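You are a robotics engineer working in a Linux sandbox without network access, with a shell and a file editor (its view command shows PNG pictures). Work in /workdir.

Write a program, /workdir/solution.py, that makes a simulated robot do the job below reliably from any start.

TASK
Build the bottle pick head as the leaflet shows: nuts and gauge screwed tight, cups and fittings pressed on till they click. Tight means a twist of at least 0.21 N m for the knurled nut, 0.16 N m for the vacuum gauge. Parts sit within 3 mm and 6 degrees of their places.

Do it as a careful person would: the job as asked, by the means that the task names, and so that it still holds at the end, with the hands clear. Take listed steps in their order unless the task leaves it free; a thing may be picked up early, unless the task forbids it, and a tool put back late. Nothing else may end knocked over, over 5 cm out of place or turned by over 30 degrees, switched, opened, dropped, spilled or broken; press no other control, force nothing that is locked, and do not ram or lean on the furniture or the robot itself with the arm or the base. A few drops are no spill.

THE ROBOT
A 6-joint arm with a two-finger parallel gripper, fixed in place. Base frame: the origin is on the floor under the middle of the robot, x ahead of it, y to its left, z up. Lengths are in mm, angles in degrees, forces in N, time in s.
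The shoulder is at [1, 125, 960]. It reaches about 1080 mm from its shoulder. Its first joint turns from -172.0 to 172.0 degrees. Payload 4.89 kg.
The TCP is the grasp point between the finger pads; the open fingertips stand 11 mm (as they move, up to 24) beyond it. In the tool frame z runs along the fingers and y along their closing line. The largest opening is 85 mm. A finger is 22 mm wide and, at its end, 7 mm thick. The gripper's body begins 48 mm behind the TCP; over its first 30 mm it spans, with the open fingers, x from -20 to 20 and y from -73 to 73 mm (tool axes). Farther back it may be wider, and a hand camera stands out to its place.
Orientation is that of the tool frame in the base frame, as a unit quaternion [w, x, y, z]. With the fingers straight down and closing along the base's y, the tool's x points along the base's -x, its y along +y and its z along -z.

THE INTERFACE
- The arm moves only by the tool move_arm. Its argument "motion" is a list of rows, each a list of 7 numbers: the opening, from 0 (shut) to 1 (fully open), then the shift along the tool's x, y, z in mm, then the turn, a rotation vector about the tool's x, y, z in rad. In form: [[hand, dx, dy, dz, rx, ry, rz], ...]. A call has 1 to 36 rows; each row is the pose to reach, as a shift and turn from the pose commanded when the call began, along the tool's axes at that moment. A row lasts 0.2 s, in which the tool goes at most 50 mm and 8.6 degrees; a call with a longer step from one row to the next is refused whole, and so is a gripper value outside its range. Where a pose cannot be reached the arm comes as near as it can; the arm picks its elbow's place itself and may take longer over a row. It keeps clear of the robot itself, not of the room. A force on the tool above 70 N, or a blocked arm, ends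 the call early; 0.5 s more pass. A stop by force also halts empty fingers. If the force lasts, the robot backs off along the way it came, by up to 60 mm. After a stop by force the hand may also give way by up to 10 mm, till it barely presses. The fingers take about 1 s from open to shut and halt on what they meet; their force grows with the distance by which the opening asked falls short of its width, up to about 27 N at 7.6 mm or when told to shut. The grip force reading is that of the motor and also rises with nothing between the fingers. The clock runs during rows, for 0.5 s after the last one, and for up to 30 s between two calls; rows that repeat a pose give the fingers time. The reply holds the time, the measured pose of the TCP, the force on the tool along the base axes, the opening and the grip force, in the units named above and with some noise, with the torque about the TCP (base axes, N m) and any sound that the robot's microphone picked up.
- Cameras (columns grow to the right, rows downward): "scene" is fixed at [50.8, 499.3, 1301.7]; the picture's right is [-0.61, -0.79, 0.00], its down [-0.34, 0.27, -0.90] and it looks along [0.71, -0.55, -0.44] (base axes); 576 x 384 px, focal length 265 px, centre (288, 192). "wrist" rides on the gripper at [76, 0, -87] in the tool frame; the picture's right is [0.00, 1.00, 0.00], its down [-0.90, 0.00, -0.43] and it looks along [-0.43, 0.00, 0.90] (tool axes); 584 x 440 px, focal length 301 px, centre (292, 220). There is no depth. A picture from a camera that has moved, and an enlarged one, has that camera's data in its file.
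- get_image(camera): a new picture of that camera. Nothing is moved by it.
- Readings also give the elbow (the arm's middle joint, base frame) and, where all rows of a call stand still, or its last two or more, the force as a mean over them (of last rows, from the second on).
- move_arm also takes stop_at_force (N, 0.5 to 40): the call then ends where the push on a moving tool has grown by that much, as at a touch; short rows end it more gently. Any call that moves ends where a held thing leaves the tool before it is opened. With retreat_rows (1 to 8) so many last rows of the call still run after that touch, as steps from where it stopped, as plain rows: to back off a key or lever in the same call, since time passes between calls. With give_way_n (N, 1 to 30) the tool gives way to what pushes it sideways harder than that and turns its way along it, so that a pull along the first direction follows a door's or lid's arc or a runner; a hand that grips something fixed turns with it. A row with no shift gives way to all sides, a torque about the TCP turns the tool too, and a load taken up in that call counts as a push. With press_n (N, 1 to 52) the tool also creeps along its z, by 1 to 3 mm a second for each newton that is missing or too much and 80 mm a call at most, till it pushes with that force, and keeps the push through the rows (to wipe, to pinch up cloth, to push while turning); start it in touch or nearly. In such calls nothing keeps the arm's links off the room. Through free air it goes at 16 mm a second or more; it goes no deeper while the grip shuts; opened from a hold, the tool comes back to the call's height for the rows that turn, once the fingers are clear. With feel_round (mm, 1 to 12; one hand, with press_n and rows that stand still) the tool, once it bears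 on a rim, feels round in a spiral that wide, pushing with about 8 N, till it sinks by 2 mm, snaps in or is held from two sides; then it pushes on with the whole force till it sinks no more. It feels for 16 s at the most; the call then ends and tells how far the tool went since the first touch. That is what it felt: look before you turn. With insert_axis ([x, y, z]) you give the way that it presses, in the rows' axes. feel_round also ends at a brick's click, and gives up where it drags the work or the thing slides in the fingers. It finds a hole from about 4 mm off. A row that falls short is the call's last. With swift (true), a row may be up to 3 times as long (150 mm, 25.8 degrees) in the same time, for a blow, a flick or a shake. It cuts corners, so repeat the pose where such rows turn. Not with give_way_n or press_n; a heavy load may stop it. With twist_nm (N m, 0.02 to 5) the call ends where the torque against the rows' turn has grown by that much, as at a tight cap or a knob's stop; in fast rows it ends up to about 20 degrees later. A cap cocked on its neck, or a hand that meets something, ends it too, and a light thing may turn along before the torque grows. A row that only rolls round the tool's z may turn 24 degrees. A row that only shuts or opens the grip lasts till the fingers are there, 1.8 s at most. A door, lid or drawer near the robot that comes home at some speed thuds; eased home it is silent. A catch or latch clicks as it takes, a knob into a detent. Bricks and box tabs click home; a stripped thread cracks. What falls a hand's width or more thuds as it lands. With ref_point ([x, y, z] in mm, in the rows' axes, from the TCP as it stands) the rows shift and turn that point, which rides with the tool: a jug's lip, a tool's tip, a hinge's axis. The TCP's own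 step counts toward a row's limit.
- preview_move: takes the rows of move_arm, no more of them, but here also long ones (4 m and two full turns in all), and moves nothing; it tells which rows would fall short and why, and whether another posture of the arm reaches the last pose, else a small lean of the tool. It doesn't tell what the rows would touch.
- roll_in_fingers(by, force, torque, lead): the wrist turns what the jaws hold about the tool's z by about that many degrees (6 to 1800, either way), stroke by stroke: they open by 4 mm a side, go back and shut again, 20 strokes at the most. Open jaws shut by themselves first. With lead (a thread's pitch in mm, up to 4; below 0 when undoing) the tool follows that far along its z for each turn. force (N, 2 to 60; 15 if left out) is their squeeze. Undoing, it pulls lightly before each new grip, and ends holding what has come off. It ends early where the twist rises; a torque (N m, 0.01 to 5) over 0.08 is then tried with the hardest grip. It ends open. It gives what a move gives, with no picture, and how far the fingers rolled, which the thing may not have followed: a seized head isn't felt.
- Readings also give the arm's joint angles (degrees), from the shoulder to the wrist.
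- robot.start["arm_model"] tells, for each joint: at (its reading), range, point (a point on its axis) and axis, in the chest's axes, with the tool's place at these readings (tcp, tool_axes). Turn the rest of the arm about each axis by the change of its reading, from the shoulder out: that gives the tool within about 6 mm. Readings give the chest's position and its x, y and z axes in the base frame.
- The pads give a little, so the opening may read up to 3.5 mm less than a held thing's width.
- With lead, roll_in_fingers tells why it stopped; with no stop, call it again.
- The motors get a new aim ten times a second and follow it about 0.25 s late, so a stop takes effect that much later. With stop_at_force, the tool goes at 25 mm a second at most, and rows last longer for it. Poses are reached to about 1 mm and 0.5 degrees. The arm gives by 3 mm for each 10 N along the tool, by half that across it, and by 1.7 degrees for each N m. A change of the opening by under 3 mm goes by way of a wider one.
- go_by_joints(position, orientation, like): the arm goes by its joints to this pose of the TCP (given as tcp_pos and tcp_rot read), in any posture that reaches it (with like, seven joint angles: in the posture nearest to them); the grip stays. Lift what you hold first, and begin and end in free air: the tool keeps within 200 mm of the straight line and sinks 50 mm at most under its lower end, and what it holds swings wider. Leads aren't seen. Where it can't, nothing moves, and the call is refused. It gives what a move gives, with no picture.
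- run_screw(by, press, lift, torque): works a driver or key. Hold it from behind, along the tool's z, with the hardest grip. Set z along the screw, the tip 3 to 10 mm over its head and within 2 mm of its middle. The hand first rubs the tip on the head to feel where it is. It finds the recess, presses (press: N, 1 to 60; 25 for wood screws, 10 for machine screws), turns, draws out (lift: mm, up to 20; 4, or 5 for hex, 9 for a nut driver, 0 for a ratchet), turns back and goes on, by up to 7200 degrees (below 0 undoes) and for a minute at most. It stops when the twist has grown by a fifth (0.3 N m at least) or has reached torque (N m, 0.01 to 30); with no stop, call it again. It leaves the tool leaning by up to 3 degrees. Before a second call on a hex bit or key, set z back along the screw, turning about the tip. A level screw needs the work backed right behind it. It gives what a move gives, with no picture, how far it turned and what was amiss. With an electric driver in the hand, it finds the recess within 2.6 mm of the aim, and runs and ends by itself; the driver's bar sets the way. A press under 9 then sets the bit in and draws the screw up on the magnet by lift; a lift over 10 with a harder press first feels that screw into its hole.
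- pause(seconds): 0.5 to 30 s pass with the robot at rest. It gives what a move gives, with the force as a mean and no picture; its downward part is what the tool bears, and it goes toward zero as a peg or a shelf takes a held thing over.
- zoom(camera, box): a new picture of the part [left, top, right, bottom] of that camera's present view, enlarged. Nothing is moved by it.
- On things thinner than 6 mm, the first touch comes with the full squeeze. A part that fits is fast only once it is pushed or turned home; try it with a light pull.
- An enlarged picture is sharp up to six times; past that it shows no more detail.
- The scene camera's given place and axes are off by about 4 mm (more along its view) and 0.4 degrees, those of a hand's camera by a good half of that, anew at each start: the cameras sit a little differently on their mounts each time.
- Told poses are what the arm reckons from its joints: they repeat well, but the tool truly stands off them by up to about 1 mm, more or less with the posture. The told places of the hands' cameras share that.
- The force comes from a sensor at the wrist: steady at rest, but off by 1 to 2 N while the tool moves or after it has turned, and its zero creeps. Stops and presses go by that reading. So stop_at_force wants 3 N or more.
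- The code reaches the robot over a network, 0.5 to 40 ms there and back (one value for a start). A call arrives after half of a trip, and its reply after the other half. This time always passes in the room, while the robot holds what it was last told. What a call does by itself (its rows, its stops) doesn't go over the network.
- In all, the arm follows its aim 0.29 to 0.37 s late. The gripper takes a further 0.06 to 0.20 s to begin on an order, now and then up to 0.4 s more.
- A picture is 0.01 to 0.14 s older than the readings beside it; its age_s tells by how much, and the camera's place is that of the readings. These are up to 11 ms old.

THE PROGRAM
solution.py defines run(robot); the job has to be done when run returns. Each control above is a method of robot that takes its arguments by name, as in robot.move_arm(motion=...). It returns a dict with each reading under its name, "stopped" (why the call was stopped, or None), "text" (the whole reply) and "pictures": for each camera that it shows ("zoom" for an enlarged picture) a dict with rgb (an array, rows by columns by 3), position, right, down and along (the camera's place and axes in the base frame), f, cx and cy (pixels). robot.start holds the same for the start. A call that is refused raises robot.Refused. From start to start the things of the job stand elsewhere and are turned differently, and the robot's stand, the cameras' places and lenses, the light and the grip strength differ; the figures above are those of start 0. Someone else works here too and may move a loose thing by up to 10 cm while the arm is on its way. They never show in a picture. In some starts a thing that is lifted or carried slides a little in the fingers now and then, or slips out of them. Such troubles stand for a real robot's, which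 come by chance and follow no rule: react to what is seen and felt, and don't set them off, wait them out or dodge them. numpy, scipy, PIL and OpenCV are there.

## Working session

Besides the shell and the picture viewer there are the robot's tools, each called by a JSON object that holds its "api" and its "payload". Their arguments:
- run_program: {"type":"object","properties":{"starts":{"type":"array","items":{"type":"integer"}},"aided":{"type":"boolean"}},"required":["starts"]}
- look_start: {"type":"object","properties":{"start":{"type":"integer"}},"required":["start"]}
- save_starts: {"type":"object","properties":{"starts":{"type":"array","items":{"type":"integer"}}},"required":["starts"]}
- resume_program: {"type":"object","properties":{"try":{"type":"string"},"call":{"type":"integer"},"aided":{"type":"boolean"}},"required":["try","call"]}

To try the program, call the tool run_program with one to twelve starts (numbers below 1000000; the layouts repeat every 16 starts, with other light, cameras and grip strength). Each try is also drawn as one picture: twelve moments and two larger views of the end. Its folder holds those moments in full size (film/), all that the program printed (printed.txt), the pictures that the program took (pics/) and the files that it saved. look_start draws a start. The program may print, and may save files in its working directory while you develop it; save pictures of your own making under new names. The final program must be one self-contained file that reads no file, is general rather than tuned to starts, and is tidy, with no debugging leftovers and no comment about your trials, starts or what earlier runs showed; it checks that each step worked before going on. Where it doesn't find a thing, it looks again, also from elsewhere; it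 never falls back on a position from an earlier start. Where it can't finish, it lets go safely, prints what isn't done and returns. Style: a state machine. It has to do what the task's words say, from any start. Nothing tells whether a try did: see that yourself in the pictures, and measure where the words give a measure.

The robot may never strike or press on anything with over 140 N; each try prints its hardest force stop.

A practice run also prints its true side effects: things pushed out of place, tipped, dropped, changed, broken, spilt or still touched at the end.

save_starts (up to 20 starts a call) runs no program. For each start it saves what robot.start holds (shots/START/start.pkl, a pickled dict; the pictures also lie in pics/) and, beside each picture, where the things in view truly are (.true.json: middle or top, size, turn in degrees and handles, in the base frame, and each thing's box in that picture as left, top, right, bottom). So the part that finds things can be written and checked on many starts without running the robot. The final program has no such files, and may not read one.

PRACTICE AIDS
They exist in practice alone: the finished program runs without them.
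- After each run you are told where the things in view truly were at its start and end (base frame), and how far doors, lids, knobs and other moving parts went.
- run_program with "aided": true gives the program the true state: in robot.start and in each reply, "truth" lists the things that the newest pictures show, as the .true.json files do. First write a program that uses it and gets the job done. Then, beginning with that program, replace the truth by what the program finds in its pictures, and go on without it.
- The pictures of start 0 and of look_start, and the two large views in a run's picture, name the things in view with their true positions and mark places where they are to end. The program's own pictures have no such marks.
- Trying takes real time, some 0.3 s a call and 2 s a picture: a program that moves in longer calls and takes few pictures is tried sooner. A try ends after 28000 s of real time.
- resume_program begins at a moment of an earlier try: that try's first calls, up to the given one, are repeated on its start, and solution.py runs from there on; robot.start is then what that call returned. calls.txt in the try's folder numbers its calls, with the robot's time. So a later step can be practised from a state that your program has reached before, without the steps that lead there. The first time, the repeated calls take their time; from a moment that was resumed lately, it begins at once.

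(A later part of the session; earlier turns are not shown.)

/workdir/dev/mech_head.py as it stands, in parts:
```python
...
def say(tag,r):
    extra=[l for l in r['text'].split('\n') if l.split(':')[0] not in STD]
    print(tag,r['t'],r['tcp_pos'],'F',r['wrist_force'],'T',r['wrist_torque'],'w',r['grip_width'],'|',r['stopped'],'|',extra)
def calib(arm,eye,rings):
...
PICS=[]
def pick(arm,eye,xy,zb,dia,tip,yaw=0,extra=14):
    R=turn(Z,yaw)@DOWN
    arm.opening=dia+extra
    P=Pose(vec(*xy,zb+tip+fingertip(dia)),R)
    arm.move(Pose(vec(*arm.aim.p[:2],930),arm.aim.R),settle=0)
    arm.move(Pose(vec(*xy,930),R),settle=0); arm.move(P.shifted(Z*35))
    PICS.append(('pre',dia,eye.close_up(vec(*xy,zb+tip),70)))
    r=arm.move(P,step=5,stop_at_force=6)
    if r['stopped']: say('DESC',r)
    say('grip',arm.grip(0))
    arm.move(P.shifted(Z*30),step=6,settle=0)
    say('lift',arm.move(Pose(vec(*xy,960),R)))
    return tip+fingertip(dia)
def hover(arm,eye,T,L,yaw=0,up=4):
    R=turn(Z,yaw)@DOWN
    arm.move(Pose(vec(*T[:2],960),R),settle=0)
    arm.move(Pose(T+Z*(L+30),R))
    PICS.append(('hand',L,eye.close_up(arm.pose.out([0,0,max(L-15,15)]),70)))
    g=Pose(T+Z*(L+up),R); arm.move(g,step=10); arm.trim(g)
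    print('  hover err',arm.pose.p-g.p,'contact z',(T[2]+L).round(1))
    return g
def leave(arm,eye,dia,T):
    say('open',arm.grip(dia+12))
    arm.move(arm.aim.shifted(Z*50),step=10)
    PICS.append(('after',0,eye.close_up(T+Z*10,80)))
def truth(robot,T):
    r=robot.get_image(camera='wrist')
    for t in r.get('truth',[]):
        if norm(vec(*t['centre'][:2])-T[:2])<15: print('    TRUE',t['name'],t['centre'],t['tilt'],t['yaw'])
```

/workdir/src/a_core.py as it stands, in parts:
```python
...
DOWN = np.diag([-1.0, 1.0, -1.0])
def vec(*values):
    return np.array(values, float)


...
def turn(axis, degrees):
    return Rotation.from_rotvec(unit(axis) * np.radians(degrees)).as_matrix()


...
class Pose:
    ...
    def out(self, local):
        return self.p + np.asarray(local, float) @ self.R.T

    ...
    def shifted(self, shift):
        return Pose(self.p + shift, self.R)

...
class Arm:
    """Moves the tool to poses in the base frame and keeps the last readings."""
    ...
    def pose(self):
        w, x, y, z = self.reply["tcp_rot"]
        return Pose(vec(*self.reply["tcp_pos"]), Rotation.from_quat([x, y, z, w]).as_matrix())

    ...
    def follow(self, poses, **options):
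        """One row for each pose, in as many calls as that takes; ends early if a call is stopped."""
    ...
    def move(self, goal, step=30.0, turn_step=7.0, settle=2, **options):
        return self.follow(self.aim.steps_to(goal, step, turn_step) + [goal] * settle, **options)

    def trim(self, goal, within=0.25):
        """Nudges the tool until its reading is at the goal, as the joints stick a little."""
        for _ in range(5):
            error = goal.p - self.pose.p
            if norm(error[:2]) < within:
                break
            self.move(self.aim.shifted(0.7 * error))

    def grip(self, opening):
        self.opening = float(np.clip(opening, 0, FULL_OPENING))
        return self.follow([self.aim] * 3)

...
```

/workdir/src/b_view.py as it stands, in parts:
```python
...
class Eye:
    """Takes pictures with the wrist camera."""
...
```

View /workdir/tmp/m.png

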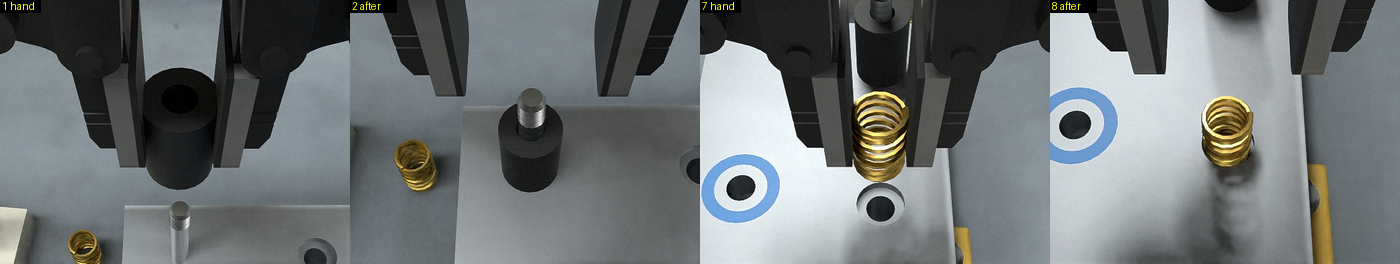

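```bash
cd /workdir && python3 - <<'EOF'
s=open('dev/mech_head.py').read()
s=s.replace("""    print(tag,r['t'],r['tcp_pos'],'F',r['wrist_force'],'T',r['wrist_torque'],'w',r['grip_width'],'|',r['stopped'],'|',extra)""",
"""    if tag in ('grip','open'): return
    print(tag,r['t'],r['tcp_pos'],'F',r['wrist_force'],'Tz',r['wrist_torque'][2],'w',r['grip_width'],'|',[e[:24] if 'changed by as much' in e else e for e in extra if not e.startswith('mean f')])""")
s=s.replace("say('lift',arm.move(Pose(vec(*xy,960),R)))","arm.move(Pose(vec(*xy,960),R))")
s+='''
def insert(arm,tag,g,depth,press,feel=2):
    r=arm.move(g.shifted(-Z*(depth+4+3)),step=1.5,stop_at_force=4,settle=0); say(tag+' touch',r)
    r=arm.follow([arm.aim]*5,press_n=press,feel_round=feel); arm.aim=arm.pose; say(tag+' feel',r)
    print('   depth',round(g.p[2]-4-arm.pose.p[2],1),'of',depth)
def bring(arm,xy,z,dia,to,yaw,tilt=-15):
    R=turn(Z,yaw)@turn(Y,tilt)@DOWN; arm.opening=dia+16
    arm.move(Pose(vec(*arm.aim.p[:2],930),arm.aim.R),settle=0)
    C=vec(*xy,z); P=Pose(C-R[:,2]*16,R)
    arm.move(P.shifted(Z*160)); arm.move(P.shifted(Z*30)); arm.move(P,step=5,stop_at_force=6); arm.grip(0); arm.move(P.shifted(Z*160))
    Q=P.shifted(vec(*to,z)-C); arm.move(Q.shifted(Z*160)); arm.move(Q.shifted(Z*5)); arm.move(Q.shifted(-Z*3),step=1,stop_at_force=3); arm.grip(dia+16); arm.move(Q.shifted(Z*50),step=10)
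def dump():
    pickle.dump([(a,b,v.__dict__|dict(told=v.told.__dict__,tool=v.tool.__dict__,eye=v.eye.__dict__)) for a,b,v in PICS],open('pics.pkl','wb'))
'''
open('dev/mech_head.py','w').write(s)
EOF
cat > dev/ex5.py <<'EOF'
def run(robot):
    arm=Arm(robot); eye=Eye(robot,arm)
    M=calib(arm,eye,[vec(720,235,792),vec(720,65,792)])
    try:
        bring(arm,(886,465),758,20,(600,450),25)
        bring(arm,(884,531),756,16,(600,510),30,-22)
        for xy,zb,v in (((715,462),758,140),((600,450),740,-140)):
            L=pick(arm,eye,xy,zb,20,10)
            T=M.out([50,v,47.5]); g=hover(arm,eye,T,L)
            insert(arm,'sleeve',g,47.5,5)
            leave(arm,eye,20,T-Z*30); truth(robot,T)
        for xy,v,yaw,off in (((603,575),78,0,0),((788,339),26,90,0),((675,57),-26,0,0.7),((600,510),-78,0,-1.2)):
            L=pick(arm,eye,xy,740,16,8,yaw)
            T=M.out([50+off,v,0]); g=hover(arm,eye,T,L,90)
            insert(arm,'spring',g,4,5)
            leave(arm,eye,16,T); truth(robot,T)
        for xy,v in (((788,401),-78),((793,453),-26),((798,504.5),26),((803,556),78)):
            if v==78:
                R=turn(Z,30)@turn(Y,-12)@DOWN; arm.opening=26
                P=Pose(vec(*xy,744+68)-R[:,2]*12,R)
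                arm.move(P.shifted(Z*130)); arm.move(P.shifted(Z*40)); arm.move(P,step=5,stop_at_force=6); arm.grip(0); arm.move(P.shifted(Z*30),step=5); arm.move(P.shifted(Z*140))
                T=M.out([50,v,21]); g=P.shifted(T+Z*4-vec(*xy,744)); arm.move(g.shifted(Z*60)); arm.move(g); arm.trim(g)
            else:
                L=pick(arm,eye,xy,744,12,54,90)
                T=M.out([50,v,21]); g=hover(arm,eye,T,L,90)
            insert(arm,'stem',g,43,5)
            leave(arm,eye,12,T); truth(robot,T)
    finally:
        dump()
EOF
cat src/a_core.py src/b_view.py dev/mech_head.py dev/ex5.py > solution.py
```

```text
(no output)
```

{"api": "run_program", "payload": {"starts": [0], "aided": true}}

```text
start 0: the program ran to its end; ended at 529 s after 254 calls; force stops 0; side effects: none; picture: runs/010_start0/film.png
truly, at the start (base frame, mm): coil spring middle [603.0, 575.0, 752.0], turned -80.0 degrees; cup stem middle [803.0, 556.0, 790.0], turned -5.0 degrees; coil spring middle [788.0, 339.0, 752.0], turned 152.0 degrees; cup stem middle [798.0, 504.0, 790.0], turned -5.0 degrees; coil spring middle [884.0, 531.0, 752.0], turned 141.0 degrees; cup stem middle [793.0, 453.0, 790.0], turned -5.0 degrees; coil spring middle [675.0, 57.0, 752.0], turned 145.0 degrees; cup stem middle [788.0, 401.0, 790.0], turned -5.0 degrees; spacer sleeve middle [886.0, 465.0, 754.0], turned -27.0 degrees; spacer sleeve middle [715.0, 462.0, 772.0], turned 118.0 degrees; keeper bar middle [583.0, 189.0, 756.0], turned -95.0 degrees; suction cup middle [681.0, -302.0, 755.0], turned 72.0 degrees; suction cup middle [746.0, -283.0, 754.0], turned -23.0 degrees; suction cup middle [600.0, -193.0, 755.0], turned -8.0 degrees; suction cup middle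 [840.0, -249.0, 755.0], turned 38.0 degrees; knurled nut middle [557.0, 208.0, 750.0], turned 120.0 degrees
truly, at the end (base frame, mm): coil spring middle [770.0, 229.0, 800.0], turned 15.0 degrees; cup stem middle [770.0, 229.0, 816.0], turned -4.0 degrees; coil spring middle [770.0, 176.0, 800.0], turned 150.0 degrees; cup stem middle [770.0, 177.0, 816.0], turned -10.0 degrees; coil spring middle [854.0, 458.0, 752.0], turned 141.0 degrees; cup stem middle [770.0, 124.0, 816.0], turned -6.0 degrees; coil spring middle [770.0, 123.0, 800.0], turned -125.0 degrees; cup stem middle [770.0, 71.0, 814.0], turned -7.0 degrees; spacer sleeve middle [770.0, 10.0, 806.0], turned -25.0 degrees; spacer sleeve middle [769.0, 290.0, 806.0], turned 116.0 degrees; keeper bar middle [583.0, 189.0, 756.0], turned -95.0 degrees; suction cup middle [681.0, -302.0, 755.0], turned 72.0 degrees; suction cup middle [746.0, -283.0, 754.0], turned -23.0 degrees; suction cup middle [600.0, -193.0, 755.0], turned -8.0 degrees; suction cup middle [840.0, -249.0, 755.0], turned 38.0 degrees; knurled nut middle [557.0, 208.0, 750.0], turned 120.0 degrees
o sides; the commanded pose is now the measured one']
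   depth 4.6 of 4
    TRUE coil spring [769.0, 175.0, 800.0] 0 153.0
  hover err [-0.58 -0.5  -0.52] contact z 825.2
spring touch 272.6 [770.6, 125.4, 825.2] F [0.1, 0.3, 0.6] Tz 0.0 w 15.6 | ['stopped in row 6: the fo']
spring feel 280.0 [768.9, 122.5, 821.2] F [1.3, 0.1, 0.6] Tz 0.01 w 15.6 | ['the tool went since the first touch: [-1.9, -3.0, -3.9]', 'stopped in row 5: it sank and bears again, or is held from two sides; the commanded pose is now the measured one']
   depth 4.0 of 4
    TRUE coil spring [769.0, 123.0, 800.0] 0 -125.0
  hover err [ 0.11  0.1  -0.22] contact z 825.2
spring touch 309.2 [769.2, 73.3, 818.3] F [0.1, -0.4, 0.5] Tz -0.01 w 0.0 | []
spring feel 317.2 [773.3, 81.9, 815.7] F [-4.1, 0.8, 6.6] Tz -0.02 w 0.0 | ['the tool went since the first touch: [3.9, 8.4, 0.0]']
   depth 9.5 of 4
  hover err [ 0.01 -1.   -0.09] contact z 892.3
stem touch 355.7 [770.1, 71.8, 864.2] F [0.4, -0.8, -0.6] Tz 0.01 w 11.9 | ['stopped in row 25: the f']
stem feel 375.2 [769.2, 71.3, 845.8] F [2.8, 1.0, 3.0] Tz 0.01 w 11.9 | ['the tool went since the first touch: [-0.8, -0.8, -0.2]']
   depth 46.5 of 43
    TRUE cup stem [770.0, 71.0, 814.0] 0 -7.0
  hover err [ 0.42  0.4  -0.39] contact z 892.3
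stem touch 408.2 [770.4, 125.7, 890.7] F [-0.1, 0.0, 0.3] Tz -0.01 w 11.9 | ['stopped in row 7: the fo']
stem feel 415.7 [770.2, 123.8, 848.0] F [0.1, -0.1, 0.6] Tz 0.0 w 11.9 | ['the tool went since the first touch: [-0.3, -2.0, -42.9]', 'stopped in row 5: it sank and bears again, or is held from two sides; the commanded pose is now the measured one']
   depth 44.3 of 43
    TRUE cup stem [770.0, 124.0, 816.0] 0 -6.0
    TRUE coil spring [770.0, 123.0, 800.0] 0 -125.0
  hover err [ 0.54 -0.2   0.01] contact z 892.3
stem touch 453.5 [770.1, 176.8, 850.2] F [0.1, 0.1, 1.2] Tz 0.01 w 11.6 | ['stopped in row 33: the f']
stem feel 470.7 [770.8, 177.7, 850.2] F [-2.8, -2.0, 5.5] Tz 0.02 w 11.6 | ['the tool went since the first touch: [0.5, 0.9, -0.2]']
   depth 42.1 of 43
    TRUE coil spring [770.0, 176.0, 800.0] 0 150.0
    TRUE cup stem [770.0, 177.0, 816.0] 0 -10.0
stem touch 507.6 [767.7, 228.7, 849.7] F [0.2, -0.8, 0.4] Tz 0.05 w 11.6 | ['stopped in row 34: the f']
stem feel 524.9 [768.0, 228.6, 849.6] F [1.5, 0.8, 4.2] Tz 0.02 w 11.6 | ['the tool went since the first touch: [0.2, 0.0, -0.1]']
   depth 43.8 of 43
    TRUE coil spring [770.0, 229.0, 800.0] 0 15.0
    TRUE cup stem [770.0, 229.0, 816.0] 0 -4.0
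```

```bash
cd /workdir; head -38 runs/010_start0/printed.txt | cut -c1-260
```

```text
cal [  0.9   -0.65  -2.13   0.14   0.18   0.02 720.15 236.23 792.56 720.19  66.16 792.83] 0.06624534931444144
  hover err [ 0.46 -0.4  -0.08] contact z 874.6
sleeve touch 110.1 [770.7, 290.7, 826.6] F [-0.5, -0.2, 4.7] Tz 0.01 w 18.7 | []
sleeve feel 114.4 [769.7, 289.8, 826.5] F [1.3, 1.4, 0.4] Tz 0.0 w 18.7 | ['the tool went since the first touch: [-0.9, -0.9, 0.0]', 'stopped in row 5: it sank and bears again, or is held from two sides; the commanded pose is now the measured one']
   depth 48.1 of 47.5
    TRUE spacer sleeve [769.0, 290.0, 806.0] 0 116.0
  hover err [0.4  0.3  0.82] contact z 874.6
sleeve touch 147.2 [770.5, 11.6, 873.9] F [0.1, 0.3, 0.1] Tz 0.0 w 18.7 | ['stopped in row 6: the fo']
sleeve feel 154.4 [769.7, 10.8, 826.8] F [-0.2, 0.0, 0.6] Tz -0.02 w 18.7 | ['the tool went since the first touch: [-0.7, -0.8, -46.8]', 'stopped in row 5: it sank and bears again, or is held from two sides; the commanded pose is now the measured one']
   depth 47.8 of 47.5
    TRUE spacer sleeve [770.0, 10.0, 806.0] 0 -25.0
  hover err [ 0.25 -0.8   0.88] contact z 825.2
spring touch 191.5 [769.6, 229.0, 824.1] F [-0.4, 0.3, 0.8] Tz 0.01 w 15.3 | ['stopped in row 7: the fo']
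spring feel 206.2 [768.8, 230.9, 819.9] F [0.4, -0.6, 0.3] Tz 0.0 w 15.3 | ['the tool went since the first touch: [-1.0, 1.9, -0.1]', 'stopped in row 5: it sank and bears again, or is held from two sides; the commanded pose is now the measured one']
   depth 5.3 of 4
    TRUE coil spring [769.0, 230.0, 800.0] 0 14.0
  hover err [-0.16  0.1   0.18] contact z 825.2
spring touch 230.8 [769.8, 177.3, 824.6] F [0.2, -0.2, 0.5] Tz 0.01 w 15.6 | ['stopped in row 7: the fo']
spring feel 238.3 [768.8, 175.6, 820.6] F [0.4, 0.4, -0.3] Tz 0.0 w 15.6 | ['the tool went since the first touch: [-1.2, -1.7, -3.9]', 'stopped in row 5: it sank and bears again, or is held from two sides; the commanded pose is now the measured one']
   depth 4.6 of 4
    TRUE coil spring [769.0, 175.0, 800.0] 0 153.0
  hover err [-0.58 -0.5  -0.52] contact z 825.2
spring touch 272.6 [770.6, 125.4, 825.2] F [0.1, 0.3, 0.6] Tz 0.0 w 15.6 | ['stopped in row 6: the fo']
spring feel 280.0 [768.9, 122.5, 821.2] F [1.3, 0.1, 0.6] Tz 0.01 w 15.6 | ['the tool went since the first touch: [-1.9, -3.0, -3.9]', 'stopped in row 5: it sank and bears again, or is held from two sides; the commanded pose is now the measured one']
   depth 4.0 of 4
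    TRUE coil spring [769.0, 123.0, 800.0] 0 -125.0
  hover err [ 0.11  0.1  -0.22] contact z 825.2
spring touch 309.2 [769.2, 73.3, 818.3] F [0.1, -0.4, 0.5] Tz -0.01 w 0.0 | []
spring feel 317.2 [773.3, 81.9, 815.7] F [-4.1, 0.8, 6.6] Tz -0.02 w 0.0 | ['the tool went since the first touch: [3.9, 8.4, 0.0]']
   depth 9.5 of 4
  hover err [ 0.01 -1.   -0.09] contact z 892.3
stem touch 355.7 [770.1, 71.8, 864.2] F [0.4, -0.8, -0.6] Tz 0.01 w 11.9 | ['stopped in row 25: the f']
stem feel 375.2 [769.2, 71.3, 845.8] F [2.8, 1.0, 3.0] Tz 0.01 w 11.9 | ['the tool went since the first touch: [-0.8, -0.8, -0.2]']
   depth 46.5 of 43
    TRUE cup stem [770.0, 71.0, 814.0] 0 -7.0
  hover err [ 0.42  0.4  -0.39] contact z 892.3
stem touch 408.2 [770.4, 125.7, 890.7] F [-0.1, 0.0, 0.3] Tz -0.01 w 11.9 | ['stopped in row 7: the fo']
stem feel 415.7 [770.2, 123.8, 848.0] F [0.1, -0.1, 0.6] Tz 0.0 w 11.9 | ['the tool went since the first touch: [-0.3, -2.0, -42.9]', 'stopped in row 5: it sank and bears again, or is held from two sides; the commanded pose is now the measured one']
```

```bash
cd /workdir && ls && ls src dev runs
```

```text
dev
pics
runs
shots
solution.py
src
start0
tmp
dev:
base.py
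cal1.py
cal2.py
cal3.py
ex1.py
ex2.py
ex3.py
ex4.py
ex5.py
mech_head.py
mont.py
plane.py
showpics.py
sv.py

runs:
002_start0
003_start0
005_start0
005_start1
005_start2
005_start3
005_start4
005_start5
005_start6
005_start7
006_start10
006_start11
006_start12
006_start13
006_start14
006_start15
006_start8
006_start9
007_start0
008_start0
009_start0
010_start0

src:
a_core.py
b_view.py
```

```bash
cd /workdir && cat src/a_core.py src/b_view.py
```

```text
"""Builds the bottle pick head as its leaflet shows.

Lengths are in mm and angles in degrees.  The job is a state machine (class
Job, at the end); the sections before it hold the geometry, the arm, the
vision, the model of the bench and the grasp planner that it uses.
"""
import itertools
from dataclasses import dataclass

import cv2
import numpy as np
from scipy.ndimage import gaussian_filter1d
from scipy.optimize import least_squares
from scipy.spatial.transform import Rotation

# ---------------------------------------------------------------- geometry

X, Y, Z = np.eye(3)
DOWN = np.diag([-1.0, 1.0, -1.0])


def vec(*values):
    return np.array(values, float)


def norm(v):
    return np.linalg.norm(v, axis=-1)


def unit(v):
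    return v / np.maximum(norm(v), 1e-9)[..., None]


def turn(axis, degrees):
    return Rotation.from_rotvec(unit(axis) * np.radians(degrees)).as_matrix()


def angle(a, b):
    return np.degrees(np.arccos(np.clip(np.sum(unit(a) * unit(b), -1), -1, 1)))


def heading(v):
    return np.degrees(np.arctan2(v[1], v[0]))


def across(axis):
    """Two unit vectors at right angles to the axis and to each other."""
    a = unit(np.cross(Z, axis) if abs(axis[2]) < 0.999 else np.cross(Y, axis))
    return a, np.cross(axis, a)


def swing(a, b):
    """The shortest rotation that takes direction a to direction b."""
    normal = np.cross(a, b)
    return turn(normal if norm(normal) > 1e-9 else across(a)[0], angle(a, b))


def circle(count):
    t = np.linspace(0, 2 * np.pi, count, endpoint=False)
    return np.stack([np.cos(t), np.sin(t), 0 * t], 1)


@dataclass
class Pose:
    p: np.ndarray
    R: np.ndarray

    def out(self, local):
        return self.p + np.asarray(local, float) @ self.R.T

    def into(self, point):
        return (np.asarray(point, float) - self.p) @ self.R

    def shifted(self, shift):
        return Pose(self.p + shift, self.R)

    def turned(self, rotation, about):
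        return Pose(about + rotation @ (self.p - about), rotation @ self.R)

    def rotvec_to(self, other):
        return Rotation.from_matrix(self.R.T @ other.R).as_rotvec()

    def steps_to(self, other, step, turn_step):
        """Evenly spaced poses after this one, up to and with the other."""
        shift, rotvec = other.p - self.p, self.rotvec_to(other)
        count = max(1, int(np.ceil(max(norm(shift) / step, np.degrees(norm(rotvec)) / turn_step))))
        shares = np.arange(1, count + 1) / count
        turns = Rotation.from_rotvec(shares[:, None] * rotvec).as_matrix()
        return [Pose(self.p + s * shift, self.R @ t) for s, t in zip(shares, turns)]


# --------------------------------------------------------------------- arm

UPPER_ARM, FOREARM, SIDE_OFFSET, WRIST_LINK, TOOL_LENGTH = 425.0, 392.0, 134.0, 100.0, 242.2
FULL_OPENING = 85.0
CAMERA = Pose(vec(76.0, 0, -87.15), np.array([[0, -0.90269, -0.43029], [1, 0, 0], [0, -0.43029, 0.90269]]))


def fingertip(opening):
    """How far the fingertips stand beyond the TCP."""
    return np.sqrt(57.2 ** 2 - (opening / 2 - 5) ** 2) - 32.6


class Arm:
    """Moves the tool to poses in the base frame and keeps the last readings."""

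    def __init__(self, robot):
        self.robot = robot
        model = robot.start["arm_model"]
        self.base = np.add(robot.start["chest position"], model["point"][0])
        self.limits = np.delete(np.array(model["range"], float), 2, 0)
        self.reply = robot.start
        self.aim = self.pose
        self.opening = min(self.width, FULL_OPENING)

    @property
    def pose(self):
        w, x, y, z = self.reply["tcp_rot"]
        return Pose(vec(*self.reply["tcp_pos"]), Rotation.from_quat([x, y, z, w]).as_matrix())

    @property
    def width(self):
        return self.reply["grip_width"]

    @property
    def force(self):
        return vec(*self.reply["wrist_force"])

    def solve(self, pose):
        """Joint angles for a pose (elbow up), and the chain of points from the elbow to the wrist."""
        x, z = pose.R[:, 0], pose.R[:, 2]
        wrist = pose.p - TOOL_LENGTH * z - self.base
        q1 = np.arctan2(wrist[1], wrist[0]) - np.arcsin(min(1, SIDE_OFFSET / norm(wrist[:2])))
        ahead, left = vec(np.cos(q1), np.sin(q1), 0), vec(-np.sin(q1), np.cos(q1), 0)
        link = unit((z @ ahead) * Z - z[2] * ahead)
        fore = wrist - WRIST_LINK * link
        r, h = fore @ ahead, fore[2]
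        q3 = np.arccos(np.clip((r * r + h * h - UPPER_ARM ** 2 - FOREARM ** 2) / (2 * UPPER_ARM * FOREARM), -1, 1))
        q2 = np.arctan2(r, h) - np.arctan2(FOREARM * np.sin(q3), UPPER_ARM + FOREARM * np.cos(q3))
        q4 = q2 + q3 + np.arctan2(link[2], link @ ahead)
        q5 = np.arccos(z @ left)
        q6 = np.arctan2(link @ pose.R[:, 1], -link @ x)
        elbow = UPPER_ARM * (np.sin(q2) * ahead + np.cos(q2) * Z)
        chain = self.base + np.array([elbow, fore - 127 * left, fore, wrist])
        return np.degrees([q1, q2, q3, q4, q5, q6]), chain

    def reaches(self, pose, bend=12):
        joints, chain = self.solve(pose)
        inside = np.all(joints > self.limits[:, 0] + 4) and np.all(joints < self.limits[:, 1] - 4)
        return bool(inside and bend < joints[2] < 150 and 15 < joints[4] < 165
                    and norm((chain[2] - self.base)[:2]) > 230)

    def take(self, reply, aim=None):
        """Keeps a reply; the commanded pose is the given one unless the readings say otherwise."""
        self.reply = reply
        now = self.pose
        if aim is None or reply["stopped"]:
            self.aim = now
        else:
            off = np.degrees(norm(now.rotvec_to(aim)))
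            self.aim = Pose(now.p + np.clip(aim.p - now.p, -1, 1), aim.R if off < 0.3 else now.R)
        return reply

    def follow(self, poses, **options):
        """One row for each pose, in as many calls as that takes; ends early if a call is stopped."""
        for first in range(0, len(poses), 36):
            chunk, aim = poses[first:first + 36], self.aim
            rows = [[self.opening / FULL_OPENING, *aim.into(q.p), *aim.rotvec_to(q)] for q in chunk]
            self.take(self.robot.move_arm(motion=np.array(rows).tolist(), **options), chunk[-1])
            if self.reply["stopped"]:
                break
        return self.reply

    def move(self, goal, step=30.0, turn_step=7.0, settle=2, **options):
        return self.follow(self.aim.steps_to(goal, step, turn_step) + [goal] * settle, **options)

    def trim(self, goal, within=0.25):
        """Nudges the tool until its reading is at the goal, as the joints stick a little."""
        for _ in range(5):
            error = goal.p - self.pose.p
            if norm(error[:2]) < within:
                break
            self.move(self.aim.shifted(0.7 * error))

    def grip(self, opening):
        self.opening = float(np.clip(opening, 0, FULL_OPENING))
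        return self.follow([self.aim] * 3)

    def rest(self, seconds=0.5):
        self.reply = self.robot.pause(seconds=seconds)
        return self.reply


# ----------------------------------------------------------------- cameras

class View:
    """A picture and the pose of its camera, corrected for how that sits on its mount."""

    def __init__(self, picture, mount=np.zeros(6)):
        self.rgb = np.ascontiguousarray(picture["rgb"], np.uint8)
        self.f = picture["f"]
        self.centre = vec(picture["cx"], picture["cy"]) - 0.5
        axes = np.stack([picture["right"], picture["down"], picture["along"]], 1)
        self.told = Pose(vec(*picture["position"]), Rotation.from_matrix(axes).as_matrix())
        tool_axes = self.told.R @ CAMERA.R.T
        self.tool = Pose(self.told.p - tool_axes @ CAMERA.p, tool_axes)
        self.remount(mount)

    def remount(self, mount):
        twist = Rotation.from_rotvec(mount[3:], degrees=True).as_matrix()
        self.eye = Pose(self.told.out(mount[:3]), self.told.R @ twist)

    def project(self, points):
        local = self.eye.into(points)
        return self.centre + self.f * local[..., :2] / np.maximum(local[..., 2:], 1e-3)

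    def ray(self, pixels):
        flat = (np.asarray(pixels, float) - self.centre) / self.f
        return unit(flat @ self.eye.R[:, :2].T + self.eye.R[:, 2])

    def on_level(self, pixels, height):
        ray = self.ray(pixels)
        return self.eye.p + ray * (height - self.eye.p[2]) / ray[..., 2:]

    def scale(self, point):
        """Pixels per mm at a point."""
        return self.f / max(self.eye.into(point)[2], 1.0)

    def inside(self, pixels, margin=0):
        size = vec(*self.rgb.shape[1::-1]) - 1
        return np.all((pixels >= margin) & (pixels <= size - margin), -1)


def sample(image, pixels):
    """Image values at a two-dimensional array of pixel positions."""
    pixels = np.clip(pixels, -9999, 9999).astype(np.float32)
    return cv2.remap(image, pixels[..., 0], pixels[..., 1], cv2.INTER_LINEAR, borderMode=cv2.BORDER_REPLICATE)


def blurred(image, sigma):
    return cv2.GaussianBlur(image.astype(np.float32), (0, 0), sigma)


def grid(frame, us, vs, height=0.0):
    """Points of a level grid in a frame; rows go with its first axis, columns with its second."""
    u, v = np.meshgrid(us, vs, indexing="ij")
    return frame.out(np.stack([u, v, np.full(u.shape, height)], -1))


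class Eye:
    """Takes pictures with the wrist camera."""

    def __init__(self, robot, arm):
        self.robot, self.arm = robot, arm
        self.mount = np.zeros(6)
        self.lens = View(robot.start["pictures"]["wrist"])

    def whole(self):
        return View(self.robot.get_image(camera="wrist")["pictures"]["wrist"], self.mount)

    def close_up(self, point, span):
        """An enlarged picture that shows span mm round a point."""
        local = CAMERA.into(self.arm.pose.into(point))
        size = vec(*self.lens.rgb.shape[1::-1])
        half = size / 2 / np.clip(size[1] * local[2] / (self.lens.f * span), 1.2, 6)
        middle = np.clip(self.lens.centre + self.lens.f * local[:2] / local[2], half, size - half)
        box = [int(round(v)) for v in (*(middle - half), *(middle + half))]
        return View(self.robot.zoom(camera="wrist", box=box)["pictures"]["zoom"], self.mount)


def fit_circle(view, image, centre, radius, reach):
    """Centre and radius of the level circle at which the image falls off outward, and the misfit."""
    spokes = circle(72)
    design = np.c_[spokes[:, :2], np.ones(len(spokes))]
    for width in (reach, min(reach, 2.0), 0.8):
        radii = np.arange(max(radius - width, 0.5), radius + width, 0.03)
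        values = sample(image, view.project(centre + spokes[:, None] * radii[:, None]))
        edge = radii[gaussian_filter1d(values, 6, axis=1, order=1, mode="nearest").argmin(1)]
        fit = least_squares(lambda x: design @ x - edge, [0, 0, radius], loss="soft_l1", f_scale=0.05)
        centre, radius = centre + vec(*fit.x[:2], 0), max(fit.x[2], 1.0)
    return centre, radius, np.median(abs(fit.fun))


def redness(view):
    image = blurred(view.rgb, 1.0)
    return image[..., 0] - image[..., 2]
```

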